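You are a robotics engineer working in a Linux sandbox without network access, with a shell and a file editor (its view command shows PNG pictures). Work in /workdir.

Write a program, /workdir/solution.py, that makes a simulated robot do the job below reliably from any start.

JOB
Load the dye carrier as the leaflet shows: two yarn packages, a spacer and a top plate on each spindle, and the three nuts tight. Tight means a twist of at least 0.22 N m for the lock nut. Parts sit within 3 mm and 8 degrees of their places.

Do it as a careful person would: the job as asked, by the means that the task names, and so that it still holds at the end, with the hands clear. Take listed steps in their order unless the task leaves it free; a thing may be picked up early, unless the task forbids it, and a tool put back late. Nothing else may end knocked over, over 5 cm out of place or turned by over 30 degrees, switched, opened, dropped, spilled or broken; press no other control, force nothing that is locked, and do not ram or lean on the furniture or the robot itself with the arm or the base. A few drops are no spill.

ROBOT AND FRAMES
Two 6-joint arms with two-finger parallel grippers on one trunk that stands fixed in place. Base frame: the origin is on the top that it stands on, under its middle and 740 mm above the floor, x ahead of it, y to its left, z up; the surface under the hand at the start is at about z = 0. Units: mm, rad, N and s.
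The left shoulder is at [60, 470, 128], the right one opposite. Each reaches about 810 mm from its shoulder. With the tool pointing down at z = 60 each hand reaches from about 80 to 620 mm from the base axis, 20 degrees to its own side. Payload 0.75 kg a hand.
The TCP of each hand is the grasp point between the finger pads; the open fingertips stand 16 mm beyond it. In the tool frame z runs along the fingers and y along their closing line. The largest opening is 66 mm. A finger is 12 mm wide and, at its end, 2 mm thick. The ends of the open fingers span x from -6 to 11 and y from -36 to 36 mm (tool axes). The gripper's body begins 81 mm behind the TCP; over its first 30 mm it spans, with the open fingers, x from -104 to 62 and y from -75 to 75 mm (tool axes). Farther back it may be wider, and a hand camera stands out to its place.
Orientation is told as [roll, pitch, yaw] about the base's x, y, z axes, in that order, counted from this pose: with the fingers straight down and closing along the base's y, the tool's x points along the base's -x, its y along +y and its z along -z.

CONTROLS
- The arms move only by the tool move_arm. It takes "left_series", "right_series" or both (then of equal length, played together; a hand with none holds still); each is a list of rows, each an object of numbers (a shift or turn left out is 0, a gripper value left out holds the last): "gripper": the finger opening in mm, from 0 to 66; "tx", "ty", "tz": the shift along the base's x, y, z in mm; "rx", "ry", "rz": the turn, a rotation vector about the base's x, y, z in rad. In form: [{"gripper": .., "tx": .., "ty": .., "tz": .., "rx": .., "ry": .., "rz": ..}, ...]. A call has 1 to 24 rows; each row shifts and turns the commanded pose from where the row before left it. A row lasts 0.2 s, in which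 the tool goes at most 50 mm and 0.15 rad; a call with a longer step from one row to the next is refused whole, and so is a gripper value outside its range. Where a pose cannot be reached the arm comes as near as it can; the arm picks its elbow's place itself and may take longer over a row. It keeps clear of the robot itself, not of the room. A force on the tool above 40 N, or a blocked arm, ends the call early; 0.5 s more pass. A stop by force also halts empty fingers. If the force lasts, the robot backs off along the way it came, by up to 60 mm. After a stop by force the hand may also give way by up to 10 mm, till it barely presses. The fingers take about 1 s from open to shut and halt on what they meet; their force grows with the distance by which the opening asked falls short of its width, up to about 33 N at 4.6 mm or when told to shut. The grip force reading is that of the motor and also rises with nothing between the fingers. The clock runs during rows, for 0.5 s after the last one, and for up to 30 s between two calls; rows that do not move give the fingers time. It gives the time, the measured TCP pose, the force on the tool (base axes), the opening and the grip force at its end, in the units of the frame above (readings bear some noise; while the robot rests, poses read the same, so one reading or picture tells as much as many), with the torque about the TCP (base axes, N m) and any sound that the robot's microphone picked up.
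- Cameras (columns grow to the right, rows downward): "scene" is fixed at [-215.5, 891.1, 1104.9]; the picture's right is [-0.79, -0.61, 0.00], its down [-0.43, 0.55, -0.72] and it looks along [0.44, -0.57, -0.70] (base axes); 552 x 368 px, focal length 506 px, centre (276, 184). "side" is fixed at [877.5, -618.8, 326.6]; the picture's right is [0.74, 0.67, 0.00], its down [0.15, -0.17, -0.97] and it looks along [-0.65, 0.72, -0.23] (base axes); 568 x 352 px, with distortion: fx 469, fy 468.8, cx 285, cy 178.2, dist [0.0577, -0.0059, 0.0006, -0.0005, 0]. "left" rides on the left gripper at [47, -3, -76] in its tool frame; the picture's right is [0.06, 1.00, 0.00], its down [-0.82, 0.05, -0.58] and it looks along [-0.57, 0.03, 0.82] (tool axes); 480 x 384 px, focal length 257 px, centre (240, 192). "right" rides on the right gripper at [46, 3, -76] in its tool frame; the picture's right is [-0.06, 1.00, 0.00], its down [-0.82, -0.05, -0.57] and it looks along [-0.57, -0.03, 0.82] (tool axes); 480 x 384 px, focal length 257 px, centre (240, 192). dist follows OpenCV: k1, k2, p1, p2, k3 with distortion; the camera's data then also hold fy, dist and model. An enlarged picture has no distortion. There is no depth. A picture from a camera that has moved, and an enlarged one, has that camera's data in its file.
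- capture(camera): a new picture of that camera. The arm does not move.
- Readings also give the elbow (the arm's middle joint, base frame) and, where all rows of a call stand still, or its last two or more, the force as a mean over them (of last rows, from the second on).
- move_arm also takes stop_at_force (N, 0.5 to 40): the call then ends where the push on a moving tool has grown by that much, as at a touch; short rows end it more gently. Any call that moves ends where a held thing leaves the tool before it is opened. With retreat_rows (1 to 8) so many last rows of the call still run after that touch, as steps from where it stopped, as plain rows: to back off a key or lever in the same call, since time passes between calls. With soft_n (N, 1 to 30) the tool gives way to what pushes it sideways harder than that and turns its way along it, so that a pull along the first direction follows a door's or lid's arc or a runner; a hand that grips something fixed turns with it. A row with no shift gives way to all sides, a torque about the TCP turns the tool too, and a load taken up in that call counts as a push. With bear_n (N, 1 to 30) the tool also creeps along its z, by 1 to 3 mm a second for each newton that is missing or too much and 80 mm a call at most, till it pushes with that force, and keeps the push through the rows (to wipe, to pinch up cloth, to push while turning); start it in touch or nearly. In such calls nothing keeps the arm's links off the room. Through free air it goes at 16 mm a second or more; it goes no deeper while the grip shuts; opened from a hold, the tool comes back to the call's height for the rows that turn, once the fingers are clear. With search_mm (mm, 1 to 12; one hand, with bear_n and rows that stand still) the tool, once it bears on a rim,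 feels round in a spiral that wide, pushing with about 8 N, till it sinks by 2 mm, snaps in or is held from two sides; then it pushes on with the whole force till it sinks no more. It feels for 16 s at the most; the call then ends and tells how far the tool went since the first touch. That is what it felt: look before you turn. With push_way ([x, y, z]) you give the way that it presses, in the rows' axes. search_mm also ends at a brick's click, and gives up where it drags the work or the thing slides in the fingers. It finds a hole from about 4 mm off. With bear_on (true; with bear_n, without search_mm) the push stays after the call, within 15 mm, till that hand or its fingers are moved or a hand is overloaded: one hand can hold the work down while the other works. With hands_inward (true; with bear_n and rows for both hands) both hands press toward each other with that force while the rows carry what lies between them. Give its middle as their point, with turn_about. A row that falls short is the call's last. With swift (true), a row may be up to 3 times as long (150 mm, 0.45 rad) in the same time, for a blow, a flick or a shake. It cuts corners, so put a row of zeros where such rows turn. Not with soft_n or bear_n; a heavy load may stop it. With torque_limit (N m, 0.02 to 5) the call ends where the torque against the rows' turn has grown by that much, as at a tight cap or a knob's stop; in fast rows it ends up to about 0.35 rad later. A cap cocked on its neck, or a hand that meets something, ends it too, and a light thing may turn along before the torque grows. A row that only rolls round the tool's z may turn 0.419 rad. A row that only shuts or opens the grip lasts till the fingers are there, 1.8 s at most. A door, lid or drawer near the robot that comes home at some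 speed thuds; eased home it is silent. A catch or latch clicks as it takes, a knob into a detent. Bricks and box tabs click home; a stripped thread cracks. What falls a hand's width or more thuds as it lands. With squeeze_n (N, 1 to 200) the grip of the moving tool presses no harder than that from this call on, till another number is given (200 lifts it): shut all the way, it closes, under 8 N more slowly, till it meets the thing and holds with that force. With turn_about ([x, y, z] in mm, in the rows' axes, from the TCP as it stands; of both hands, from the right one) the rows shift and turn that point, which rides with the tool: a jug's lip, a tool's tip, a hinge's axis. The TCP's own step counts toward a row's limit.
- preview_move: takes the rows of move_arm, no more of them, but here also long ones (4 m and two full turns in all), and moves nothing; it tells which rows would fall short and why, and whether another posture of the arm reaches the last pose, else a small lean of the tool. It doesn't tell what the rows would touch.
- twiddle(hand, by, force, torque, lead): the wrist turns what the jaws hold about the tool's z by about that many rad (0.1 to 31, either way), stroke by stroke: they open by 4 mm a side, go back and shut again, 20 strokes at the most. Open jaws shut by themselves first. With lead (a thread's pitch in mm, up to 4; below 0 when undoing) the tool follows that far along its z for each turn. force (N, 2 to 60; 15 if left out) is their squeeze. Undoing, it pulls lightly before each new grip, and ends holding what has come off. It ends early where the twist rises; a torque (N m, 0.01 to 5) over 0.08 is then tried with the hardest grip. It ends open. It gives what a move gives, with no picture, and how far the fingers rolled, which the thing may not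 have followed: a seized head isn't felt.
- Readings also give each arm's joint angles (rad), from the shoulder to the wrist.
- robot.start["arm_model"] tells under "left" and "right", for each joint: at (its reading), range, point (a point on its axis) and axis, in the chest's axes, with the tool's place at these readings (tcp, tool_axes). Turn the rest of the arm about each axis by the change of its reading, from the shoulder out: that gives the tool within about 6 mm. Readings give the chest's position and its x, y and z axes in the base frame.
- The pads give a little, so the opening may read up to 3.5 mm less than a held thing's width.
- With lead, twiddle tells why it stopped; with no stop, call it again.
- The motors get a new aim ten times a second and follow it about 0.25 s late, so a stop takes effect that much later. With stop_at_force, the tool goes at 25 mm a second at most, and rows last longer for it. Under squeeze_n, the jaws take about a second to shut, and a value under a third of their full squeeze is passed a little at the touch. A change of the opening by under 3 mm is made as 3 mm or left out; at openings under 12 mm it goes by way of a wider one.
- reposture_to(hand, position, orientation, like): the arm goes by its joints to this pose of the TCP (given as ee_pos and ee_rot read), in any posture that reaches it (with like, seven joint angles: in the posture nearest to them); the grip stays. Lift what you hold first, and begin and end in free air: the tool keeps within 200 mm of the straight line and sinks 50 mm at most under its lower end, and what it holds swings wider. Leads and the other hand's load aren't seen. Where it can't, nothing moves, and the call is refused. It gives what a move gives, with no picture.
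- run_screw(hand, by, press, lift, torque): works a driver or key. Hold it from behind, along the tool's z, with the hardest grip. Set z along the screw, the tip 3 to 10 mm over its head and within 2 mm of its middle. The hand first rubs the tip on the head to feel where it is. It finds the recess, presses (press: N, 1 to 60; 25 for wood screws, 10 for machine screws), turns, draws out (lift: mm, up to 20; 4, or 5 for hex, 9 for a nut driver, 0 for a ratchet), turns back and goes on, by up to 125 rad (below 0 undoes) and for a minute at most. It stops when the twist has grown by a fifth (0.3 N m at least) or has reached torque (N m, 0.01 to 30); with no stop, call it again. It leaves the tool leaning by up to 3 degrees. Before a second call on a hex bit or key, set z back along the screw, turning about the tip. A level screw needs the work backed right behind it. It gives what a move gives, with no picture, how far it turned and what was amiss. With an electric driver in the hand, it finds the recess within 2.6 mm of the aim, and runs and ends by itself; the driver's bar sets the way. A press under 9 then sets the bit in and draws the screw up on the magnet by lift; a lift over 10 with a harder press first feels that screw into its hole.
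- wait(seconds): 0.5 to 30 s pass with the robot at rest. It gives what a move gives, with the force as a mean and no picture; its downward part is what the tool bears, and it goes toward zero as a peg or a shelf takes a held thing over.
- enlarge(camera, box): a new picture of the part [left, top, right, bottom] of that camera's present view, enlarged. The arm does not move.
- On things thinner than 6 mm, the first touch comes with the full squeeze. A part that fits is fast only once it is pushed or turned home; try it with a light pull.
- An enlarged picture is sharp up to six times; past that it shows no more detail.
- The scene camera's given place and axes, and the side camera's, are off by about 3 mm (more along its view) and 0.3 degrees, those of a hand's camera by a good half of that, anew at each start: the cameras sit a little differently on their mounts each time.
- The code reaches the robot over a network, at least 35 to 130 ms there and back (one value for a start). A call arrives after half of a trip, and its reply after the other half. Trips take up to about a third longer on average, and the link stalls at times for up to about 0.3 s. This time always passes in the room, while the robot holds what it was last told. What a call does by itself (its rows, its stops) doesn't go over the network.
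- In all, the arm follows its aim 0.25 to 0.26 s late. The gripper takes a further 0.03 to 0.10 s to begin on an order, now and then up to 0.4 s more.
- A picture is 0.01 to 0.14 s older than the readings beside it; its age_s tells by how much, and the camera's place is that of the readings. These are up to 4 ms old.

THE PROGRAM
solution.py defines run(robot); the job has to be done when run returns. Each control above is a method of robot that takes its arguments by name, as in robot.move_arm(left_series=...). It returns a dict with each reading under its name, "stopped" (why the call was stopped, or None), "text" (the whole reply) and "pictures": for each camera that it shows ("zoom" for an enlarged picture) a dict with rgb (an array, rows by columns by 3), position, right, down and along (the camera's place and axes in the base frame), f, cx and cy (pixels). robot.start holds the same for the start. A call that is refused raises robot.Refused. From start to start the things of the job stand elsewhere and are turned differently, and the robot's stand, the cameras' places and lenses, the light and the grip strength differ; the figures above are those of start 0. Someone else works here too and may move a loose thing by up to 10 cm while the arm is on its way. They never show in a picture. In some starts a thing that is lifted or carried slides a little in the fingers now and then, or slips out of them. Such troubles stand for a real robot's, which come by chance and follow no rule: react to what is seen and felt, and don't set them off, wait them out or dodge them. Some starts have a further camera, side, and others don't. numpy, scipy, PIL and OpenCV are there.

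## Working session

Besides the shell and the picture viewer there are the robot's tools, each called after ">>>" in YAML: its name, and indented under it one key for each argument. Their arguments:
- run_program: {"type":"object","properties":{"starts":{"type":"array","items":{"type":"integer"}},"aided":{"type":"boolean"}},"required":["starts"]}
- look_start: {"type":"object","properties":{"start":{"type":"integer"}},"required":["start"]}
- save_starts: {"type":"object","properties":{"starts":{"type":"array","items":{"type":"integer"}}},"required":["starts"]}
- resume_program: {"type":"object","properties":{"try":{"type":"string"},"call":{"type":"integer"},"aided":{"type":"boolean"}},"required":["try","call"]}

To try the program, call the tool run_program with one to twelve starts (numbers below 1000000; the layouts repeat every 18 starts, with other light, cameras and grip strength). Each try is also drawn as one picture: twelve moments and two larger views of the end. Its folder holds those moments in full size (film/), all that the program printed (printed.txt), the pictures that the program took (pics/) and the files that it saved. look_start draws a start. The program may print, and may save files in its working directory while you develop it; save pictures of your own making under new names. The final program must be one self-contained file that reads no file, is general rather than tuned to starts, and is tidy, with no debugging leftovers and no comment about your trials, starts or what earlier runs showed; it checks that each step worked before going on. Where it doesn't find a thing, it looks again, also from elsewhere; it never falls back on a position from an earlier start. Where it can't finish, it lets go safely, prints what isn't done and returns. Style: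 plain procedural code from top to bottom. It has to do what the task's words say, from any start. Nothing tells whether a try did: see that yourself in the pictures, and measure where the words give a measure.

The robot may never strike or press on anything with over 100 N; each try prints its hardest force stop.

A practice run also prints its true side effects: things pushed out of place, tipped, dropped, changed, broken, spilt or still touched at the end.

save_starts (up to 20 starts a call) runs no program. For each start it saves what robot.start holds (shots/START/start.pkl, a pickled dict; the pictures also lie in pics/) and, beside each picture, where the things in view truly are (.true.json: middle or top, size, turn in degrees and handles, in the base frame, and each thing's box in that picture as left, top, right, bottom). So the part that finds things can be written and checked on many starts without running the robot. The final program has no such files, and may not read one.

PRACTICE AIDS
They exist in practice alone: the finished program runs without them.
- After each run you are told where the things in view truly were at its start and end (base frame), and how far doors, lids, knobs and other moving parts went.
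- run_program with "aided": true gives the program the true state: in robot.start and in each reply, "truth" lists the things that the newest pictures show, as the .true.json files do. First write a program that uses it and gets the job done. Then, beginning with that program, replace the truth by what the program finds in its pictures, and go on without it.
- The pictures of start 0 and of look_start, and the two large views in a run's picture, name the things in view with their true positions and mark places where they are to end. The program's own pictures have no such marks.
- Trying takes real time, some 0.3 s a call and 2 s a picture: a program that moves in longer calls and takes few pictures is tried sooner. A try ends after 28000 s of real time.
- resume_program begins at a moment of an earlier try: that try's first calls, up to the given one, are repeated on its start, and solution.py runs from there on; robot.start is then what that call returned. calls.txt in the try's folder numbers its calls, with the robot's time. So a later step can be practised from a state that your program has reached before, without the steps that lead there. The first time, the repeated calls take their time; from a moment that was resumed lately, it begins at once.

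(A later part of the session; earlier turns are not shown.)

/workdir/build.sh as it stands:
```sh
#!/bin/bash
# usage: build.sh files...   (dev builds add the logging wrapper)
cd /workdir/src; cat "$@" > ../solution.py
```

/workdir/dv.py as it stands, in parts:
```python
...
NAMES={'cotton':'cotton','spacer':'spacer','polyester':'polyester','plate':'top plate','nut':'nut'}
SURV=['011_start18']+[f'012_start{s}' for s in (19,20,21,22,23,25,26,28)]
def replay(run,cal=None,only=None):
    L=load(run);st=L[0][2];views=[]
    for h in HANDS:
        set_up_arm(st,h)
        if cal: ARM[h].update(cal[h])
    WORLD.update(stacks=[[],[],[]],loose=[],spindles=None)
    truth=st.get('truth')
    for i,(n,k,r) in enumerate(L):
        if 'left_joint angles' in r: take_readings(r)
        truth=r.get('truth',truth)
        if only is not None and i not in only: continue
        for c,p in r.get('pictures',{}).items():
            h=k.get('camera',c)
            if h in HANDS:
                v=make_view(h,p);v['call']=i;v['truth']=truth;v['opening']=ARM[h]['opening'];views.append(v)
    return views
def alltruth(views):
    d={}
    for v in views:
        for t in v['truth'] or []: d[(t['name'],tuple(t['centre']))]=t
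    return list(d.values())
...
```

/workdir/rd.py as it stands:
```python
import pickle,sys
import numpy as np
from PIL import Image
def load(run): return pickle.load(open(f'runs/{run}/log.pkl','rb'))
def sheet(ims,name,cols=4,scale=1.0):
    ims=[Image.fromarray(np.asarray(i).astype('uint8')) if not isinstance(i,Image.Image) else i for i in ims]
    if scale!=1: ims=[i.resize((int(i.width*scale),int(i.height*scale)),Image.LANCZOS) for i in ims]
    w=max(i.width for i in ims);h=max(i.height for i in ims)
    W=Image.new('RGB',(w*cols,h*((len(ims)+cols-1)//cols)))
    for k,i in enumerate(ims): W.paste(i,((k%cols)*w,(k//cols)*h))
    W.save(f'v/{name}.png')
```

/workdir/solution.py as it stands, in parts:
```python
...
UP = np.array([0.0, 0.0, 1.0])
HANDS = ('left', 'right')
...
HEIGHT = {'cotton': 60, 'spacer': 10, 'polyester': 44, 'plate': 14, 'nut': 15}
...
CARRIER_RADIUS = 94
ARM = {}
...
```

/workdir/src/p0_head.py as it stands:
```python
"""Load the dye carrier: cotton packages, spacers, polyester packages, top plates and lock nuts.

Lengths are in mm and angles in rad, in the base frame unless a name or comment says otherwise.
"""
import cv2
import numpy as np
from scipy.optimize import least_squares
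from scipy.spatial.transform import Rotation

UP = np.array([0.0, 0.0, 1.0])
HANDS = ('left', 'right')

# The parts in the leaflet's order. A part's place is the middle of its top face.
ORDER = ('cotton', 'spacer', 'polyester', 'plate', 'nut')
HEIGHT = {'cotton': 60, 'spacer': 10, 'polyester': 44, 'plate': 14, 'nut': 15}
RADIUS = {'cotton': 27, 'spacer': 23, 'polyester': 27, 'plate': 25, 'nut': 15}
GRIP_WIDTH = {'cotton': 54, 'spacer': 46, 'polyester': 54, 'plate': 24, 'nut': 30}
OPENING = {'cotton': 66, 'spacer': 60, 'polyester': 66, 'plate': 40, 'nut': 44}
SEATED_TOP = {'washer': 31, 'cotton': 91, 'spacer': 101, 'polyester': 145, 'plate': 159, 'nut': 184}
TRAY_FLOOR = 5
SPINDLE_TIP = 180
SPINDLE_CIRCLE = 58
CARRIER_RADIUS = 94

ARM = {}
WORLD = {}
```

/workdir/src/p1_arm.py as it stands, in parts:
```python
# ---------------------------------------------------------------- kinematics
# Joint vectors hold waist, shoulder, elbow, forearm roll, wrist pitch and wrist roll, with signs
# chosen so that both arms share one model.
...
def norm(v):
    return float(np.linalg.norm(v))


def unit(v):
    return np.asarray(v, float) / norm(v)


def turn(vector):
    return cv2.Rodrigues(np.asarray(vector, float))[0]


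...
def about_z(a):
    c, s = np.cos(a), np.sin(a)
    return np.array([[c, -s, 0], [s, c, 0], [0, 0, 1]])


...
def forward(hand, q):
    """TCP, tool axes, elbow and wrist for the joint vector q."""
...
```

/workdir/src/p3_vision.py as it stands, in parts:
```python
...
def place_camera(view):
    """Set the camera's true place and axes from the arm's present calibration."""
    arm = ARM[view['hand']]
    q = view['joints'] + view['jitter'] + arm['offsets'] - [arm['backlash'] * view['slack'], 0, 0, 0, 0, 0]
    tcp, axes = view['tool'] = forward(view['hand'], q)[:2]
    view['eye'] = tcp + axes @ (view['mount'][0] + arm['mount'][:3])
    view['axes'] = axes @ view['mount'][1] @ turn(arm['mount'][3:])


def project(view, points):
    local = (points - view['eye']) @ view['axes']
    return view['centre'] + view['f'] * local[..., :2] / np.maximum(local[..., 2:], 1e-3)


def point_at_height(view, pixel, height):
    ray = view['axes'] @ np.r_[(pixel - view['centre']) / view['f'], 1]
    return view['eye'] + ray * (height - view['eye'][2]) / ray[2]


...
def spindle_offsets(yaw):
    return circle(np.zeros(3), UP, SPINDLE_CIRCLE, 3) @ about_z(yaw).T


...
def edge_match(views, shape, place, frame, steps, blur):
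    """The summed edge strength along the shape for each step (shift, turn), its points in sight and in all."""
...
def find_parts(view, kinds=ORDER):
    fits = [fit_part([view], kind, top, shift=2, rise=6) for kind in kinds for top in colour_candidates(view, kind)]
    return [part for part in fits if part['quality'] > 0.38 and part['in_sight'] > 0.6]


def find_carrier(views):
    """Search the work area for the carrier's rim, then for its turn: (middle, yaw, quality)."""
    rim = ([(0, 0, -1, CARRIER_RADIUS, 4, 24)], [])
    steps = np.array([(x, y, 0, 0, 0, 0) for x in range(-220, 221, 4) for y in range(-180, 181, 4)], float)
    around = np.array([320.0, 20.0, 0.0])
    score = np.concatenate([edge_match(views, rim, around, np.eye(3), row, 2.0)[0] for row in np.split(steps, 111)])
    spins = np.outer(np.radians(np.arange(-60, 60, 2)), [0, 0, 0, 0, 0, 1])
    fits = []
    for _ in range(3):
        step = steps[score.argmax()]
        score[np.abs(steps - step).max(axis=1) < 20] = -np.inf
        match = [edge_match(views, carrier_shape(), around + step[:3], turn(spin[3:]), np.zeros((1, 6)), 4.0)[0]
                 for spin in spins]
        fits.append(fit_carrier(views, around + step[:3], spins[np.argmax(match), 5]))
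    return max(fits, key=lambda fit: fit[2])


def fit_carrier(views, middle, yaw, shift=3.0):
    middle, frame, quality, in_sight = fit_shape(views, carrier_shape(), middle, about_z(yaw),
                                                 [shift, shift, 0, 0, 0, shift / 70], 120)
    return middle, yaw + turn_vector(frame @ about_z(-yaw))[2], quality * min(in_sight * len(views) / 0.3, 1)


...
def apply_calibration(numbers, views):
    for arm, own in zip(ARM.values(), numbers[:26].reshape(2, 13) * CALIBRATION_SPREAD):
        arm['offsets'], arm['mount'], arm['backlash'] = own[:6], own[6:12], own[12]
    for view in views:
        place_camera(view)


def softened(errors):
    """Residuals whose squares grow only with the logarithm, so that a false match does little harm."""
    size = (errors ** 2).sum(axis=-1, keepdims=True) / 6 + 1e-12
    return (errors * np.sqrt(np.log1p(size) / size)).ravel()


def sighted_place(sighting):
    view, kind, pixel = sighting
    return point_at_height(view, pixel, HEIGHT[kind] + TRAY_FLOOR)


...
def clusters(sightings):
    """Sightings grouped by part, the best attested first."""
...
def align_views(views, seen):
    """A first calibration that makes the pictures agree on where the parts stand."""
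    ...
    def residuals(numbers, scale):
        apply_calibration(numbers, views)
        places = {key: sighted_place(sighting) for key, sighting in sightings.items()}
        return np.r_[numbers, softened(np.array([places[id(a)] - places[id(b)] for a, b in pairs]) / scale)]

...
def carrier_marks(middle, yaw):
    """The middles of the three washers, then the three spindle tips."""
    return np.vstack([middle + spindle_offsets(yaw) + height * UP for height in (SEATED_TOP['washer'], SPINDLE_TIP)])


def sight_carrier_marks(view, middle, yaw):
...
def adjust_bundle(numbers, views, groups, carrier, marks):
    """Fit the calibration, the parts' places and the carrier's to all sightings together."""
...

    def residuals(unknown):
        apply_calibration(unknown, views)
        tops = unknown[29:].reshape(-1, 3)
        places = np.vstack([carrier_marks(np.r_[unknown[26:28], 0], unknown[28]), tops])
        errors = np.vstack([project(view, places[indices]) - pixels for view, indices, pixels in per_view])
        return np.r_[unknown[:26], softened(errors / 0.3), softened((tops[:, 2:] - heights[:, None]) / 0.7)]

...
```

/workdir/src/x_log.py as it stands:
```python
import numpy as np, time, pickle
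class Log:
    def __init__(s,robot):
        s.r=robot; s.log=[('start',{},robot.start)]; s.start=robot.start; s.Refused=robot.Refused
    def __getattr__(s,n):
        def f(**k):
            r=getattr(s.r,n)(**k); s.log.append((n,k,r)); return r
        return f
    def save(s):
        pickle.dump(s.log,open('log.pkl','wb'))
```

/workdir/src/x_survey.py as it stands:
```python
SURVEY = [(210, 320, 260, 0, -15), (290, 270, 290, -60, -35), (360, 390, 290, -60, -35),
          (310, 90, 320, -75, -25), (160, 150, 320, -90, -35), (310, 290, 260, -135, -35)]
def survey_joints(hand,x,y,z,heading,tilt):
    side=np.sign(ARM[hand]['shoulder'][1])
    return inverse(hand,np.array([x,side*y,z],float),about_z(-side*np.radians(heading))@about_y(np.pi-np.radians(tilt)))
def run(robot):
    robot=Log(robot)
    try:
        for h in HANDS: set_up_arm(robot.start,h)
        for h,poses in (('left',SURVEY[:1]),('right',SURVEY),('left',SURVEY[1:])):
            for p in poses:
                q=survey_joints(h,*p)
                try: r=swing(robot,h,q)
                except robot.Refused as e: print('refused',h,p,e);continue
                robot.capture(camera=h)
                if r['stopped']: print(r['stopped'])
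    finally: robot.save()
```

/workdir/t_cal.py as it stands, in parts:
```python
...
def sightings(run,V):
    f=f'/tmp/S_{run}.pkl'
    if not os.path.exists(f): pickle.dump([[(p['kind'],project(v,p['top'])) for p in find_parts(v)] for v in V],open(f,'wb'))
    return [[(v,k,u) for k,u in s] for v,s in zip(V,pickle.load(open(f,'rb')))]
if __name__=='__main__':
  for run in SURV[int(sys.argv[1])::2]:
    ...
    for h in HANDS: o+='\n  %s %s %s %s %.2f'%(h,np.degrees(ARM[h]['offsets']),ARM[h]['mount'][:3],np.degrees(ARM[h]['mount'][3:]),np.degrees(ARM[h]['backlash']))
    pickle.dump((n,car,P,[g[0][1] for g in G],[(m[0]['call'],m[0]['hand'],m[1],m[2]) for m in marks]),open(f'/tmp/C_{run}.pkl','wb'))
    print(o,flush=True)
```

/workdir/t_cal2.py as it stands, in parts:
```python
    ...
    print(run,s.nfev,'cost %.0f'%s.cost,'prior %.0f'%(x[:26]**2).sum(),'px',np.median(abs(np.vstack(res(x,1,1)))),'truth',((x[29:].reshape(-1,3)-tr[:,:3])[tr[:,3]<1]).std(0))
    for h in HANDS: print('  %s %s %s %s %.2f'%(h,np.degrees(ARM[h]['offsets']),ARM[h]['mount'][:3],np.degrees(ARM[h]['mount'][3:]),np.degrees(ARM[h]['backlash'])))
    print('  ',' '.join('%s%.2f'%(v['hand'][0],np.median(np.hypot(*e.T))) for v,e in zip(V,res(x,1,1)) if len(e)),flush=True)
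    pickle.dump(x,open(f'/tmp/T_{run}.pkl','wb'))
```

```bash
cd /workdir; cat > t_cal4.py <<'E'
from t_cal import *
def grav(h,q):
    tcp,ax,el,wr=forward(h,q);com=wr+80*ax[:,2]-10*ax[:,0];F=np.cross(com-wr,-UP)
    out=about_z(q[0])[:,0]
    return np.array([0,((com+el)/2-ARM[h]['shoulder'])@out/200,(com-el)@out/200,F@unit(wr-el)/50,F@(ax@about_z(-q[5])[:,1])/50,F@ax[:,2]/6])
def prep(run):
    V=replay(run);T=alltruth(V);seen=sightings(run,V)
    n,car,P,K,M=pickle.load(open(f'/tmp/C_{run}.pkl','rb'));apply_calibration(n,V)
    G=[g for g in clusters([s for ss in seen for s in ss]) if len(g)>1]
    marks=[([v for v in V if v['call']==c and v['hand']==h][0],i,u) for c,h,i,u in M]
    c=[t for t in T if 'carrier' in t['name']][0]
    tr=[]
    for g in G:
        t=min([t for t in T if NAMES[g[0][1]] in t['name']],key=lambda t:norm(np.array(t['centre'])[:2]-sighted_place(g[0])[:2]))
        ok=norm(np.array(t['centre'])[:2]-sighted_place(g[0])[:2])<25
        tr.append((*(np.array(t['centre'])+[0,0,HEIGHT[g[0][1]]/2]),.35 if t['tilt']<1 and ok else 8 if ok else 200))
    tr=np.array(tr)
    rows=[(v,6+i,u) for i,g in enumerate(G) for v,_,u in g]+marks
    out=[]
    for h in HANDS:
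        last=None
        for v in V:
            if v['hand']!=h: continue
            d=np.zeros(6) if last is None else np.tanh((v['joints']-last)/.01);last=v['joints']
            out.append(dict(hand=h,joints=v['joints'],mount=v['mount'],f=v['f'],centre=v['centre'],dir=d,g=grav(h,v['joints']),
              i=[r[1] for r in rows if r[0] is v],u=np.array([r[2] for r in rows if r[0] is v]).reshape(-1,2)))
    return out,tr,c,n,car,np.array([np.median([sighted_place(s) for s in g],0) for g in G]),{h:dict(ARM[h]) for h in HANDS}
if __name__=='__main__':
    pickle.dump({r:prep(r) for r in SURV},open('/tmp/prep.pkl','wb'))
E
python3 t_cal4.py; cat > t_cal5.py <<'E'
from dv import *
DATA=pickle.load(open('/tmp/prep.pkl','rb'))
def fit(run,feat,K,w=1):
    V,tr,c,n,car,tp,A=DATA[run];ARM.update(A)
    def res(x,s,raw=False):
        apply_calibration(x,[]);e=[];tp=x[29+12*K:].reshape(-1,3);C=x[29:29+12*K].reshape(2,K,6)*.005
        pl=np.vstack([carrier_marks(np.r_[x[26:28],0],x[28]),tp])
        for v in V:
            v['slack']=0;v['jitter']=(C[HANDS.index(v['hand'])]*feat(v)).sum(0) if K else 0;place_camera(v);e.append(project(v,pl[v['i']])-v['u'])
        if raw: return e
        return np.r_[x[:26],x[29:29+12*K],softened(np.vstack(e)/s)*s/.3,w*((tp-tr[:,:3])/tr[:,3:]).ravel(),w*(x[26:28]-c['centre'][:2])/.35]
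    x=np.r_[n,car[0][:2],car[1],np.zeros(12*K),tp.ravel()]
    for s in (2,.3): r=least_squares(res,x,args=(s,),max_nfev=12,x_scale='jac');x=r.x
    return r.cost,np.degrees(x[29:29+12*K].reshape(2,-1)*.005),[np.median(np.hypot(*e.T)) for e in res(x,1,1) if len(e)]
M={'none':(None,0),'dir':(lambda v:v['dir'][None],1),'g':(lambda v:v['g'][None],1),'sg':(lambda v:np.tanh(v['g']*8)[None],1)}
for m in sys.argv[1:]:
    for run in SURV:
        c,C,e=fit(run,*M[m]);print(m,run[-2:],'%.0f'%c,'max %.2f'%max(e),C[0],C[1],flush=True)
E
export OMP_NUM_THREADS=1 OPENBLAS_NUM_THREADS=1; python3 t_cal5.py none dir > /tmp/o0 2>&1 & python3 t_cal5.py g sg >/tmp/o1 2>&1; wait; cat /tmp/o0 /tmp/o1
```

```text
none 18 151 max 1.40 [] []
none 19 165 max 1.11 [] []
none 20 241 max 1.67 [] []
none 21 230 max 1.06 [] []
none 22 175 max 2.47 [] []
none 23 139 max 1.15 [] []
none 25 180 max 1.59 [] []
none 26 121 max 1.11 [] []
none 28 359 max 6.17 [] []
dir 18 103 max 0.73 [-0.03 -0.06 -0.04 -0.04  0.01 -0.09] [-0.07 -0.23 -0.27  0.07  0.27 -0.24]
dir 19 112 max 0.60 [ 0.01 -0.08 -0.16  0.07  0.14 -0.07] [-0.01 -0.11 -0.16  0.04  0.08 -0.05]
dir 20 162 max 1.15 [-0.08 -0.11  0.04 -0.08 -0.08  0.  ] [ 0.11  0.06 -0.07  0.16  0.09  0.02]
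dir 21 93 max 0.52 [-0.17 -0.17 -0.2  -0.12  0.   -0.17] [-0.15 -0.11 -0.24 -0.06  0.09 -0.14]
dir 22 96 max 0.58 [-0.13 -0.19 -0.09 -0.18 -0.08 -0.03] [-0.02 -0.07 -0.18  0.    0.01 -0.1 ]
dir 23 91 max 0.67 [ 0.07  0.05 -0.02  0.05 -0.05  0.03] [ 0.02 -0.17 -0.07  0.11  0.09  0.06]
dir 25 129 max 1.18 [0.06 0.13 0.03 0.13 0.05 0.13] [-0.05 -0.14 -0.06 -0.1  -0.04 -0.  ]
dir 26 80 max 0.47 [-0.04 -0.05  0.09 -0.09 -0.09  0.07] [-0.04 -0.18 -0.18  0.01  0.07  0.01]
dir 28 294 max 4.08 [ 0.12  0.16 -0.11  0.42  0.45  0.21] [ 0.   -0.    0.03 -0.01 -0.03  0.03]
g 18 139 max 1.04 [ 0.    0.    0.05  0.15  0.   -0.03] [-0.   -0.12 -0.04  0.19 -0.34  0.02]
g 19 123 max 0.63 [-0.    0.16  0.02  0.31 -0.15 -0.  ] [ 0.    0.19  0.24  0.06 -0.18 -0.01]
g 20 177 max 1.04 [ 0.   -0.26 -0.02 -0.3  -0.27 -0.01] [-0.    0.49  0.25  0.83  0.65 -0.01]
g 21 187 max 1.08 [ 0.    0.21  0.38  0.17 -0.27 -0.07] [-0.    0.36  0.28  0.15 -0.51 -0.02]
g 22 146 max 2.15 [ 0.   -0.18 -0.1  -0.32 -0.49  0.  ] [-0.    0.5   0.08  0.2   0.   -0.05]
g 23 96 max 0.45 [ 0.    0.21 -0.39  0.26  0.33  0.06] [ 0.    0.03  0.09  0.38 -0.09  0.02]
g 25 138 max 1.19 [ 0.    0.38  0.12  0.69  0.53 -0.03] [-0.   -0.09  0.03 -0.19 -0.13 -0.04]
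g 26 88 max 0.58 [ 0.   -0.25 -0.04 -0.38 -0.23 -0.  ] [-0.    0.26  0.15  0.04 -0.38 -0.01]
g 28 322 max 5.70 [-0.    0.5   0.34  0.32 -0.5   0.02] [ 0.   -0.05 -0.38  0.05  0.16  0.  ]
sg 18 137 max 1.24 [-0.   -0.02  0.01  0.05  0.   -0.17] [-0.   -0.05  0.01  0.15 -0.13  0.26]
sg 19 140 max 1.42 [ 0.    0.01 -0.    0.16 -0.05  0.09] [ 0.   -0.01 -0.   -0.04 -0.01 -0.14]
sg 20 210 max 2.52 [ 0.   -0.01 -0.01 -0.1  -0.05 -0.13] [ 0.   -0.04  0.01  0.36  0.18 -0.1 ]
sg 21 207 max 1.25 [-0.   -0.02 -0.    0.12 -0.08 -0.47] [ 0.    0.01 -0.    0.13 -0.12  0.07]
sg 22 164 max 2.26 [ 0.    0.02 -0.01 -0.11 -0.08  0.16] [ 0.   -0.    0.    0.06  0.05 -0.28]
sg 23 120 max 0.75 [-0.    0.06 -0.    0.05  0.13  0.24] [ 0.    0.    0.01  0.06 -0.08  0.22]
sg 25 156 max 2.02 [ 0.   -0.01  0.01  0.25  0.13 -0.28] [ 0.    0.01 -0.01 -0.06 -0.01 -0.24]
sg 26 110 max 0.87 [-0.   -0.01 -0.   -0.15 -0.01 -0.14] [-0.   -0.   -0.01  0.02 -0.06 -0.01]
sg 28 353 max 5.13 [-0.    0.    0.03  0.2  -0.09  0.06] [0.   0.04 0.   0.06 0.01 0.08]
```

```bash
cd /workdir; sed -i 's/                robot.capture(camera=h)/                robot.wait(seconds=0.5);robot.capture(camera=h)/' src/x_survey.py; ./build.sh p0_head.py p1_arm.py p2_plan.py x_log.py x_survey.py
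```

```text
(no output)
```

>>> run_program:
  starts: [20,21,22,28]
  aided: true

```text
start 20: the program ran to its end; ended at 33 s after 36 calls; force stops 0; side effects: none; picture: runs/013_start20/film.png
truly, at the start (base frame, mm): dye carrier middle [302.0, 82.0, 90.0], turned -91.0 degrees; cotton package middle [424.0, 458.0, 36.0], turned -140.0 degrees; spacer middle [345.0, -80.0, 10.0], turned -92.0 degrees; polyester package middle [269.0, 451.0, 27.0], turned -93.0 degrees; top plate middle [427.0, -83.0, 12.0], turned -92.0 degrees; cotton package middle [214.0, 355.0, 36.0], turned 153.0 degrees; spacer middle [342.0, -160.0, 10.0], turned -92.0 degrees; polyester package middle [383.0, 360.0, 27.0], turned -93.0 degrees; top plate middle [424.0, -163.0, 12.0], turned -92.0 degrees; cotton package middle [413.0, 280.0, 35.0], turned -96.0 degrees; spacer middle [320.0, -221.0, 10.0], turned -93.0 degrees; polyester package middle [230.0, 269.0, 28.0], turned -172.0 degrees; top plate middle [422.0, -243.0, 12.0], turned -92.0 degrees; lock nut middle [204.0, -58.0, 10.0], turned -9.0 degrees; lock nut middle [227.0, -145.0, 13.0], turned 13.0 degrees; lock nut middle [240.0, -199.0, 13.0], turned -91.0 degrees
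truly, at the end (base frame, mm): dye carrier middle [302.0, 82.0, 90.0], turned -91.0 degrees; cotton package middle [424.0, 458.0, 36.0], turned -140.0 degrees; spacer middle [345.0, -80.0, 10.0], turned -92.0 degrees; polyester package middle [269.0, 451.0, 27.0], turned -93.0 degrees; top plate middle [427.0, -83.0, 12.0], turned -92.0 degrees; cotton package middle [214.0, 355.0, 36.0], turned 153.0 degrees; spacer middle [342.0, -160.0, 10.0], turned -92.0 degrees; polyester package middle [383.0, 360.0, 27.0], turned -93.0 degrees; top plate middle [424.0, -163.0, 12.0], turned -92.0 degrees; cotton package middle [413.0, 280.0, 35.0], turned -96.0 degrees; spacer middle [320.0, -221.0, 10.0], turned -93.0 degrees; polyester package middle [230.0, 269.0, 28.0], turned -172.0 degrees; top plate middle [422.0, -243.0, 12.0], turned -92.0 degrees; lock nut middle [204.0, -58.0, 10.0], turned -9.0 degrees; lock nut middle [227.0, -145.0, 13.0], turned 13.0 degrees; lock nut middle [240.0, -199.0, 13.0], turned -91.0 degrees

start 21: the program ran to its end; ended at 31 s after 36 calls; force stops 0; side effects: none; picture: runs/013_start21/film.png
truly, at the start (base frame, mm): dye carrier middle [328.0, 51.0, 90.0], turned -89.0 degrees; cotton package middle [441.0, 402.0, 36.0], turned 0.0 degrees; spacer middle [335.0, -130.0, 10.0], turned -90.0 degrees; polyester package middle [284.0, 458.0, 22.0], turned -14.0 degrees; top plate middle [417.0, -130.0, 12.0], turned -90.0 degrees; cotton package middle [280.0, 298.0, 35.0], turned -89.0 degrees; spacer middle [335.0, -210.0, 10.0], turned -90.0 degrees; polyester package middle [369.0, 353.0, 27.0], turned -82.0 degrees; top plate middle [417.0, -210.0, 12.0], turned -90.0 degrees; cotton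 package middle [401.0, 216.0, 35.0], turned -89.0 degrees; spacer middle [289.0, -282.0, 10.0], turned 35.0 degrees; polyester package middle [281.0, 215.0, 27.0], turned -89.0 degrees; top plate middle [417.0, -290.0, 12.0], turned -90.0 degrees; lock nut middle [253.0, -130.0, 13.0], turned -90.0 degrees; lock nut middle [253.0, -210.0, 13.0], turned -90.0 degrees; lock nut middle [181.0, -383.0, 8.0], turned -88.0 degrees
truly, at the end (base frame, mm): dye carrier middle [328.0, 51.0, 90.0], turned -89.0 degrees; cotton package middle [441.0, 402.0, 36.0], turned 0.0 degrees; spacer middle [335.0, -130.0, 10.0], turned -90.0 degrees; polyester package middle [284.0, 458.0, 22.0], turned -14.0 degrees; top plate middle [417.0, -130.0, 12.0], turned -90.0 degrees; cotton package middle [280.0, 298.0, 35.0], turned -89.0 degrees; spacer middle [335.0, -210.0, 10.0], turned -90.0 degrees; polyester package middle [369.0, 353.0, 27.0], turned -82.0 degrees; top plate middle [417.0, -210.0, 12.0], turned -90.0 degrees; cotton package middle [401.0, 216.0, 35.0], turned -89.0 degrees; spacer middle [289.0, -282.0, 10.0], turned 35.0 degrees; polyester package middle [281.0, 215.0, 27.0], turned -89.0 degrees; top plate middle [417.0, -290.0, 12.0], turned -90.0 degrees; lock nut middle [253.0, -130.0, 13.0], turned -90.0 degrees; lock nut middle [253.0, -210.0, 13.0], turned -90.0 degrees; lock nut middle [181.0, -383.0, 8.0], turned -88.0 degrees

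start 22: the program ran to its end; ended at 33 s after 36 calls; force stops 0; side effects: none; picture: runs/013_start22/film.png
truly, at the start (base frame, mm): dye carrier middle [329.0, -19.0, 90.0], turned -2.0 degrees; cotton package middle [386.0, 319.0, 35.0], turned 73.0 degrees; spacer middle [285.0, -180.0, 10.0], turned -90.0 degrees; polyester package middle [207.0, 399.0, 24.0], turned -173.0 degrees; top plate middle [367.0, -180.0, 12.0], turned -90.0 degrees; cotton package middle [218.0, 299.0, 35.0], turned -120.0 degrees; spacer middle [285.0, -260.0, 10.0], turned -90.0 degrees; polyester package middle [339.0, 238.0, 27.0], turned -96.0 degrees; top plate middle [367.0, -260.0, 12.0], turned -90.0 degrees; cotton package middle [289.0, 155.0, 35.0], turned 89.0 degrees; spacer middle [285.0, -340.0, 10.0], turned -90.0 degrees; polyester package middle [164.0, 157.0, 28.0], turned -79.0 degrees; top plate middle [367.0, -340.0, 12.0], turned -90.0 degrees; lock nut middle [189.0, -148.0, 13.0], turned -12.0 degrees; lock nut middle [225.0, -244.0, 13.0], turned -5.0 degrees; lock nut middle [192.0, -310.0, 13.0], turned -31.0 degrees
truly, at the end (base frame, mm): dye carrier middle [329.0, -19.0, 90.0], turned -2.0 degrees; cotton package middle [386.0, 319.0, 35.0], turned 73.0 degrees; spacer middle [285.0, -180.0, 10.0], turned -90.0 degrees; polyester package middle [207.0, 399.0, 24.0], turned -173.0 degrees; top plate middle [367.0, -180.0, 12.0], turned -90.0 degrees; cotton package middle [218.0, 299.0, 35.0], turned -120.0 degrees; spacer middle [285.0, -260.0, 10.0], turned -90.0 degrees; polyester package middle [339.0, 238.0, 27.0], turned -96.0 degrees; top plate middle [367.0, -260.0, 12.0], turned -90.0 degrees; cotton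 package middle [289.0, 155.0, 35.0], turned 89.0 degrees; spacer middle [285.0, -340.0, 10.0], turned -90.0 degrees; polyester package middle [164.0, 157.0, 28.0], turned -79.0 degrees; top plate middle [367.0, -340.0, 12.0], turned -90.0 degrees; lock nut middle [189.0, -148.0, 13.0], turned -12.0 degrees; lock nut middle [225.0, -244.0, 13.0], turned -5.0 degrees; lock nut middle [192.0, -310.0, 13.0], turned -31.0 degrees

start 28: the program ran to its end; ended at 35 s after 36 calls; force stops 0; side effects: none; picture: runs/013_start28/film.png
truly, at the start (base frame, mm): dye carrier middle [325.0, 45.0, 90.0], turned -90.0 degrees; cotton package middle [320.0, 293.0, 35.0], turned -152.0 degrees; spacer middle [335.0, -130.0, 10.0], turned -90.0 degrees; polyester package middle [275.0, 383.0, 27.0], turned -90.0 degrees; top plate middle [417.0, -130.0, 12.0], turned -90.0 degrees; cotton package middle [184.0, 351.0, 32.0], turned -57.0 degrees; spacer middle [335.0, -210.0, 10.0], turned -90.0 degrees; polyester package middle [428.0, 303.0, 27.0], turned 95.0 degrees; top plate middle [417.0, -210.0, 12.0], turned -90.0 degrees; cotton package middle [395.0, 217.0, 35.0], turned -90.0 degrees; spacer middle [335.0, -290.0, 10.0], turned -90.0 degrees; polyester package middle [247.0, 195.0, 28.0], turned 169.0 degrees; top plate middle [417.0, -290.0, 12.0], turned -90.0 degrees; lock nut middle [264.0, -243.0, 13.0], turned 52.0 degrees; lock nut middle [194.0, -212.0, 10.0], turned 118.0 degrees; lock nut middle [130.0, -337.0, 8.0], turned 173.0 degrees
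truly, at the end (base frame, mm): dye carrier middle [325.0, 45.0, 90.0], turned -90.0 degrees; cotton package middle [320.0, 293.0, 35.0], turned -152.0 degrees; spacer middle [335.0, -130.0, 10.0], turned -90.0 degrees; polyester package middle [275.0, 383.0, 27.0], turned -90.0 degrees; top plate middle [417.0, -130.0, 12.0], turned -90.0 degrees; cotton package middle [184.0, 351.0, 32.0], turned -57.0 degrees; spacer middle [335.0, -210.0, 10.0], turned -90.0 degrees; polyester package middle [428.0, 303.0, 27.0], turned 95.0 degrees; top plate middle [417.0, -210.0, 12.0], turned -90.0 degrees; cotton package middle [395.0, 217.0, 35.0], turned -90.0 degrees; spacer middle [335.0, -290.0, 10.0], turned -90.0 degrees; polyester package middle [247.0, 195.0, 28.0], turned 169.0 degrees; top plate middle [417.0, -290.0, 12.0], turned -90.0 degrees; lock nut middle [264.0, -243.0, 13.0], turned 52.0 degrees; lock nut middle [194.0, -212.0, 10.0], turned 118.0 degrees; lock nut middle [130.0, -337.0, 8.0], turned 173.0 degrees
```

```bash
cd /workdir; python3 - <<'E'
s=open('src/p3_vision.py').read()
a=s.index('def find_carrier');b=s.index('def fit_carrier')
s=s[:a]+'''def find_carrier(views, yaws):
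    """Search the work area for the carrier's rim, then among `yaws` for its turn: (middle, yaw, quality)."""
    rim = ([(0, 0, -1, CARRIER_RADIUS, 4, 24)], [])
    spindle = ([(0, 0, -1, 14, 28, 31), (0, 0, -1, 6, 31, 157), (0, 0, -1, 5, 157, 179)], [(0, 0, 24, 26)])
    steps = np.array([(x, y, 0, 0, 0, 0) for x in range(-220, 221, 4) for y in range(-180, 181, 4)], float)
    around = np.array([320.0, 20.0, 0.0])
    score = edge_match(views, rim, around, np.eye(3), steps, 2.0)[0]
    fits = []
    for _ in range(2):
        step = steps[score.argmax()]
        score[np.abs(steps - step).max(axis=1) < 20] = -np.inf
        feet = np.pad(np.vstack([spindle_offsets(yaw) for yaw in yaws]), ((0, 0), (0, 3)))
        match = edge_match(views, spindle, around + step[:3], np.eye(3), feet, 2.0)[0].reshape(-1, 3).sum(axis=1)
        fits.append(fit_carrier(views, around + step[:3], yaws[match.argmax()]))
    return max(fits, key=lambda fit: fit[2])


'''+s[b:]
a=s.index("    def residuals(unknown):")
s=s[:a]+'''    def residuals(unknown, scale):
        apply_calibration(unknown, views)
        tops = unknown[29:].reshape(-1, 3)
        places = np.vstack([carrier_marks(np.r_[unknown[26:28], 0], unknown[28]), tops])
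        errors = np.vstack([project(view, places[indices]) - pixels for view, indices, pixels in per_view])
        return np.r_[unknown[:26], softened(errors / scale), softened((tops[:, 2:] - heights[:, None]) / (2 * scale))]

    tops = [np.median([sighted_place(sighting) for sighting in group], axis=0) for group in groups]
    unknown = np.r_[numbers, carrier[0][:2], carrier[1], np.ravel(tops)]
    for scale in (1.5, 0.3):
        unknown = least_squares(residuals, unknown, args=(scale,), max_nfev=12).x
    apply_calibration(unknown, views)
    return unknown[:26], (np.r_[unknown[26:28], 0], unknown[28]), unknown[29:].reshape(-1, 3)


def calibrate(views):
    """Calibrate both arms on the survey's pictures. Gives the carrier's (middle, yaw) and the parts."""
    seen = [[(view, part['kind'], project(view, part['top'])) for part in find_parts(view)] for view in views]
    numbers, carrier, marks = align_views(views, seen), (np.zeros(3), 0), []
    for stage in range(3):
        groups = [group for group in clusters(sum(seen, [])) if len(group) > 1]
        if stage == 1:
            carrier = find_carrier(views, np.radians(np.arange(0, 120, 2)))
        if stage:
            marks = [mark for view in views for mark in sight_carrier_marks(view, *carrier[:2])]
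        numbers, carrier, tops = adjust_bundle(numbers, views, groups, carrier, marks)
    return carrier, [{'kind': group[0][1], 'top': top, 'axis': UP} for group, top in zip(groups, tops)]
'''
open('src/p3_vision.py','w').write(s)
s=open('dv.py').read()
s=s.replace("def replay","SURV2=[f'013_start{s}' for s in (20,21,22,28)]\ndef replay")
open('dv.py','w').write(s)
E
cat > t_cal.py <<'E'
import dv
from dv import *
import os
def cached(run,V):
    f=f'/tmp/S_{run}.pkl'
    if not os.path.exists(f): pickle.dump([[(p['kind'],project(v,p['top'])) for p in find_parts(v)] for v in V],open(f,'wb'))
    return pickle.load(open(f,'rb'))
def sightings(run,V): return [[(v,k,u) for k,u in s] for v,s in zip(V,cached(run,V))]
if __name__=='__main__':
  fp=dv.find_parts;ab=dv.adjust_bundle
  for run in SURV2[int(sys.argv[1])::2]:
    t0=time.time();V=replay(run);T=alltruth(V);S=cached(run,V);t1=time.time()
    for v,s in zip(V,S): v['S']=s
    dv.find_parts=lambda v:[dict(kind=k,top=point_at_height(v,u,20)) for k,u in v['S']]
    keep={}
    def ab2(n,V,G,c,m):
        r=ab(n,V,G,c,m);keep.update(G=G,m=m,r=r);return r
    dv.adjust_bundle=ab2
    car,parts=calibrate(V);G=keep['G'];marks=keep['m'];n,_,P=keep['r']
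    o=run+' '+' '.join('%s%d'%(g[0][1][:2],len(g)) for g in G);c=[t for t in T if 'carrier' in t['name']][0]
    E=np.array([min(p-tops(T,g[0][1]),key=norm) for g,p in zip(G,P)])
    o+='\n carrier %s %.1f marks %d/%d'%(car[0][:2]-c['centre'][:2],(np.degrees(car[1])-c['yaw']-90+60)%120-60,sum(m[1]<3 for m in marks),sum(m[1]>2 for m in marks))
    o+=' mean %s sd %s'%(np.median(E,0),1.5*np.median(abs(E-np.median(E,0)),0))+' t %s'%np.diff([t0,t1,time.time()]).round()
    for h in HANDS: o+='\n  %s %s %s %s %.2f'%(h,np.degrees(ARM[h]['offsets']),ARM[h]['mount'][:3],np.degrees(ARM[h]['mount'][3:]),np.degrees(ARM[h]['backlash']))
    pickle.dump((n,car,P,[g[0][1] for g in G],[(m[0]['call'],m[0]['hand'],m[1],m[2]) for m in marks]),open(f'/tmp/C_{run}.pkl','wb'))
    print(o,flush=True)
E
export OMP_NUM_THREADS=1 OPENBLAS_NUM_THREADS=1; python3 t_cal.py 0 > /tmp/o0 2>&1 & python3 t_cal.py 1 >/tmp/o1 2>&1; wait; cat /tmp/o0 /tmp/o1; sed -i 's/in SURV\b/in SURV2/' t_cal4.py t_cal5.py; python3 t_cal4.py;python3 t_cal5.py none dir > /tmp/o0 2>&1 & python3 t_cal5.py g sg >/tmp/o1 2>&1; wait; cat /tmp/o0 /tmp/o1
```

```text
013_start20 nu8 sp6 sp6 co6 co6 po6 sp5 po5 po5 nu5 pl4 pl4 pl4 co3 nu3
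 carrier [0.12 4.27] 0.5 marks 19/8 mean [ 1.93  4.32 -0.1 ] sd [2.51 1.35 0.48] t [52. 28.]
  left [ 1.48 -0.03 -0.1  -1.37  1.78 -0.84] [-0.92 -0.79  1.36] [0.18 0.06 0.04] -0.06
  right [ 0.22  0.24 -0.2   1.48 -1.9  -0.38] [ 1.84 -0.91 -2.33] [0.03 0.04 0.03] -0.01
013_start22 sp7 sp7 sp6 co6 po6 nu6 nu6 pl5 co5 pl4 po4 pl4 po3 nu3 co3
 carrier [-1.33  3.06] 0.9 marks 22/4 mean [ 0.02  2.86 -0.29] sd [2.74 0.71 0.59] t [44. 31.]
  left [-0.5   0.22  0.03  2.5   1.26  2.33] [-0.43 -0.05  2.32] [-0.12 -0.06 -0.02] -0.02
  right [ 0.23  0.17 -0.08  1.03 -0.7  -1.8 ] [-0.92  0.89 -1.38] [-0.14  0.16  0.08] 0.01
013_start21 sp7 co7 sp6 po6 po6 co5 nu5 nu5 sp4 pl4 co4 pl4 nu4 po4 pl3 pl2
 carrier [-0.19  1.04] -0.2 marks 17/7 mean [ 1.17  0.72 -0.08] sd [0.65 0.74 0.21] t [46. 29.]
  left [-1.1   0.23 -0.07  2.81 -0.3   0.92] [ 1.32 -0.7  -0.17] [-0.07 -0.03 -0.  ] 0.00
  right [ 1.02  0.52 -0.68 -1.89 -0.01 -0.49] [ 0.56 -0.79 -1.45] [-0.17 -0.16 -0.1 ] 0.01
013_start28 sp8 nu7 sp6 sp6 po6 co5 co5 po5 nu5 pl4 co4 pl4 nu4 po4 pl3
 carrier [ 8.78 -3.74] -1.0 marks 23/9 mean [ 5.34 -3.51 -0.03] sd [4.17 2.38 0.52] t [53. 37.]
  left [-0.99  0.36 -0.66  1.06 -3.57 -3.69] [-1.3   2.54 -0.45] [-0.02  0.18  0.04] 0.02
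  right [-1.8   0.06  0.03  2.51  0.14 -0.79] [ 0.08  1.12 -0.9 ] [-0.05 -0.03 -0.05] 0.00
none 20 226 max 1.47 [] []
none 21 105 max 0.63 [] []
none 22 130 max 1.05 [] []
none 28 341 max 6.02 [] []
dir 20 169 max 1.11 [-0.03 -0.07  0.05 -0.05 -0.04  0.01] [ 0.11  0.1  -0.04  0.14  0.09 -0.03]
dir 21 84 max 0.49 [-0.01  0.02  0.02  0.01  0.03 -0.02] [ 0.02 -0.04 -0.08  0.06  0.11 -0.05]
dir 22 91 max 0.61 [-0.08 -0.18 -0.01 -0.11 -0.04 -0.01] [ 0.04 -0.01 -0.06  0.07  0.05 -0.  ]
dir 28 273 max 4.21 [ 0.12  0.17 -0.1   0.44  0.49  0.19] [ 0.04  0.08  0.04  0.02 -0.02  0.05]
g 20 161 max 0.92 [-0.   -0.27 -0.1  -0.36 -0.22 -0.06] [ 0.    0.4   0.07  0.77  0.71 -0.02]
g 21 96 max 0.50 [-0.   -0.04  0.41  0.01 -0.1  -0.03] [-0.    0.04  0.11  0.15 -0.09 -0.  ]
g 22 104 max 0.63 [-0.   -0.3  -0.1  -0.44 -0.44 -0.  ] [ 0.    0.11 -0.    0.16  0.05  0.02]
g 28 292 max 5.79 [ 0.    0.53  0.41  0.32 -0.58  0.01] [ 0.   -0.02 -0.31  0.2   0.29  0.02]
sg 20 191 max 1.91 [ 0.   -0.02 -0.01 -0.16 -0.03 -0.35] [-0.   -0.04  0.01  0.33  0.18 -0.06]
sg 21 101 max 0.81 [-0.   -0.02 -0.   -0.01 -0.04 -0.28] [ 0.   -0.02 -0.01  0.03 -0.03  0.07]
sg 22 125 max 0.71 [ 0.   -0.01 -0.   -0.1  -0.07  0.08] [-0.   -0.    0.    0.04  0.01  0.14]
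sg 28 329 max 5.60 [ 0.    0.01  0.03  0.11 -0.1   0.13] [0.   0.04 0.01 0.09 0.04 0.14]
```

```bash
cd /workdir; cat > t_cal6.py <<'E'
from dv import *
DATA=pickle.load(open('/tmp/prep.pkl','rb'))
for run in ('013_start28','013_start20'):
    V,tr,c,n,car,tp,A=DATA[run];ARM.update(A);apply_calibration(n,[])
    yaw=np.radians(c['yaw']+90);yaw+=np.round((car[1]-yaw)/(2*np.pi/3))*2*np.pi/3
    pl=np.vstack([carrier_marks(np.r_[c['centre'][:2],0],yaw),tr[:,:3]]);ok=np.r_[[1]*6,tr[:,3]<1]>0
    for v in V:
        v['slack']=0;v['jitter']=0;place_camera(v);e0,a0=v['eye'],v['axes']
        i=np.array(v['i'],int);k=ok[i]
        if k.sum()<5: continue
        def res(x): v['eye']=e0+x[:3];v['axes']=turn(x[3:])@a0;return (project(v,pl[i[k]])-v['u'][k]).ravel()
        s=least_squares(res,np.zeros(6),loss='soft_l1',f_scale=.4,x_scale='jac')
        print(v['hand'][0],k.sum(),np.degrees(v['joints']).round(),s.x[:3],np.degrees(s.x[3:]),np.hypot(*s.fun.reshape(-1,2).T).round(1))
E
python3 t_cal6.py; cat runs/013_start28/calls.txt | head -5; python3 - <<'E'
from rd import *
for r in ('013_start28','013_start20','013_start21'):
    s=load(r)[0][2];print(s['chest position'],s['chest axes']);print(np.array(s['arm_model']['left']['point']).tolist(),np.array(s['arm_model']['left']['axis']).tolist())
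E
```

```text
l 5 [-19. -10.  97. -35.  99. -84.] [-12.24   3.05  -0.3 ] [0.05 0.05 0.96] [0.1 0.1 0.1 0.  0.1]
l 10 [ -48.   11.   61.  -21.   93. -127.] [-8.87  4.46  0.89] [-0.14  0.03  1.02] [0.5 0.1 0.1 0.1 0.2 0.4 0.3 0.4 0.2 0.1]
l 6 [ -64.  -24.  103.  -16.   70. -153.] [-10.84   2.64   0.61] [-0.3   0.04  0.93] [0.2 0.1 0.3 0.1 0.2 0.2]
l 8 [ -30.  -31.  120.  -10.   58. -163.] [-12.83   3.41  -0.47] [-0.06  0.04  0.97] [0.1 0.1 0.3 0.1 0.1 0.2 0.1 0. ]
r 8 [ 50.   8.  70.   0. 102.  50.] [-3.77  0.55  0.57] [0.24 0.21 1.19] [0.5 0.3 0.2 0.3 0.1 0.2 0.1 0.3]
r 6 [ 36. -20. 106.  10. 106.  38.] [0.76 3.18 1.91] [-0.41  0.49  1.11] [0.1 0.7 0.1 0.2 0.3 0. ]
r 7 [ 19. -10.  97.  35.  99.  83.] [-4.87  4.29  0.66] [-0.21 -0.31  1.02] [0.4 0.1 0.3 0.3 0.5 0.1 0.2]
r 8 [ -3.   0.  85.  31. 112.  64.] [ 0.21  6.13 -0.02] [-0.25  0.14  1.01] [0.1 0.3 0.3 0.2 0.1 0.2 0.1 0.1]
r 9 [ 47.  12.  61.  21.  93. 127.] [-6.92  1.52  0.98] [ 0.21 -0.08  1.1 ] [0.2 0.1 0.3 0.5 0.3 0.1 0.1 0.1 0.1]
r 6 [ 64. -24. 103.  16.  69. 153.] [-5.86 -2.35  0.05] [ 0.35 -0.06  1.16] [0.3 0.2 0.2 0.1 0.2 0.1]
r 9 [ 30. -31. 120.  10.  58. 163.] [-0.25  5.03  1.71] [-0.33  0.35  1.06] [0.1 0.2 0.1 0.2 0.1 0.2 0.1 0.2 0.1]
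l 8 [-19. -10.  97. -35.  99. -83.] [ 3.04 -4.08  0.28] [ 0.05  0.02 -0.78] [0.4 0.6 0.4 0.  0.2 0.3 0.3 0.5]
l 10 [ -48.   11.   61.  -21.   93. -127.] [-0.89 -5.1  -0.17] [ 0.1  -0.09 -0.8 ] [0.3 0.3 0.4 0.4 0.1 0.4 0.4 0.4 0.2 0.2]
l 6 [ -30.  -31.  120.  -10.   58. -162.] [ 3.47 -3.6   0.65] [-0.   -0.01 -0.89] [0.2 0.3 0.3 0.2 0.2 0.2]
r 5 [ 54.  31.  46.   0. 104.  54.] [-3.37 -3.43 -0.32] [-0.1  -0.31 -0.7 ] [0.2 0.4 0.7 0.3 0.1]
r 6 [ 19. -10.  96.  35.  99.  83.] [ 3.02 -0.16  4.28] [-0.69  1.09 -0.64] [0.2 0.2 0.5 0.1 0.2 0.1]
r 6 [ -3.  -0.  85.  31. 112.  65.] [ 1.07 -6.49 -1.3 ] [ 0.25  0.92 -0.49] [0.4 0.3 0.1 0.3 0.1 0.2]
r 8 [ 47.  12.  61.  21.  94. 127.] [-2.28 -5.16  0.08] [ 0.1  -0.04 -0.67] [0.4 0.4 0.1 0.5 0.3 0.2 0.4 0. ]
r 8 [ 30. -31. 120.  10.  57. 163.] [-3.71 -2.11  1.4 ] [-0.36  0.14 -0.64] [0.5 0.2 0.5 0.2 0.1 0.3 0.5 0.1]
1 1.8 s reposture_to
2 2.9 s wait
3 3.0 s capture
4 4.6 s reposture_to
5 5.7 s wait
[-0.1, 0.0, 128.2] [[1.0, 0.0, 0.0], [0.0, 1.0, 0.0], [0.0, 0.0, 1.0]]
[[60.0, 470.0, -48.0], [60.0, 470.0, 0.0], [60.0, 470.0, 0.0], [161.2, 336.9, 256.2], [281.0, 179.2, 283.5], [341.0, 100.3, 297.2], [339.9, 101.2, 192.5]] [[0.0, 0.0, -1.0], [0.7962, 0.6051, 0.0], [0.0, 0.0, 0.0], [0.7962, 0.6051, 0.0], [-0.5994, 0.7887, -0.1368], [0.7964, 0.6048, -0.0023], [0.0097, -0.009, 0.9999]]
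[-0.0, -0.1, 128.1] [[1.0, 0.0, 0.0], [0.0, 1.0, 0.0], [0.0, 0.0, 1.0]]
[[60.0, 470.0, -48.0], [60.0, 470.0, 0.0], [60.0, 470.0, 0.0], [111.5, 428.3, 298.6], [265.8, 303.5, 323.6], [342.9, 241.1, 336.1], [341.9, 241.9, 231.4]] [[0.0, 0.0, -1.0], [0.629, 0.7774, 0.0], [0.0, 0.0, 0.0], [0.629, 0.7774, 0.0], [-0.7713, 0.624, -0.125], [0.629, 0.7774, -0.0001], [0.0094, -0.0075, 0.9999]]
[-0.1, -0.1, 127.9] [[1.0, 0.0, 0.0], [0.0, 1.0, 0.0], [0.0, 0.0, 1.0]]
[[60.0, 470.0, -48.0], [60.0, 470.0, 0.0], [60.0, 470.0, 0.0], [131.9, 382.2, 284.1], [258.4, 227.7, 293.4], [321.7, 150.4, 298.1], [320.8, 151.4, 193.4]] [[0.0, 0.0, -1.0], [0.7737, 0.6335, 0.0], [0.0, 0.0, 0.0], [0.7737, 0.6335, 0.0], [-0.6328, 0.7729, -0.0468], [0.7737, 0.6335, -0.0002], [0.0085, -0.01, 0.9999]]
```

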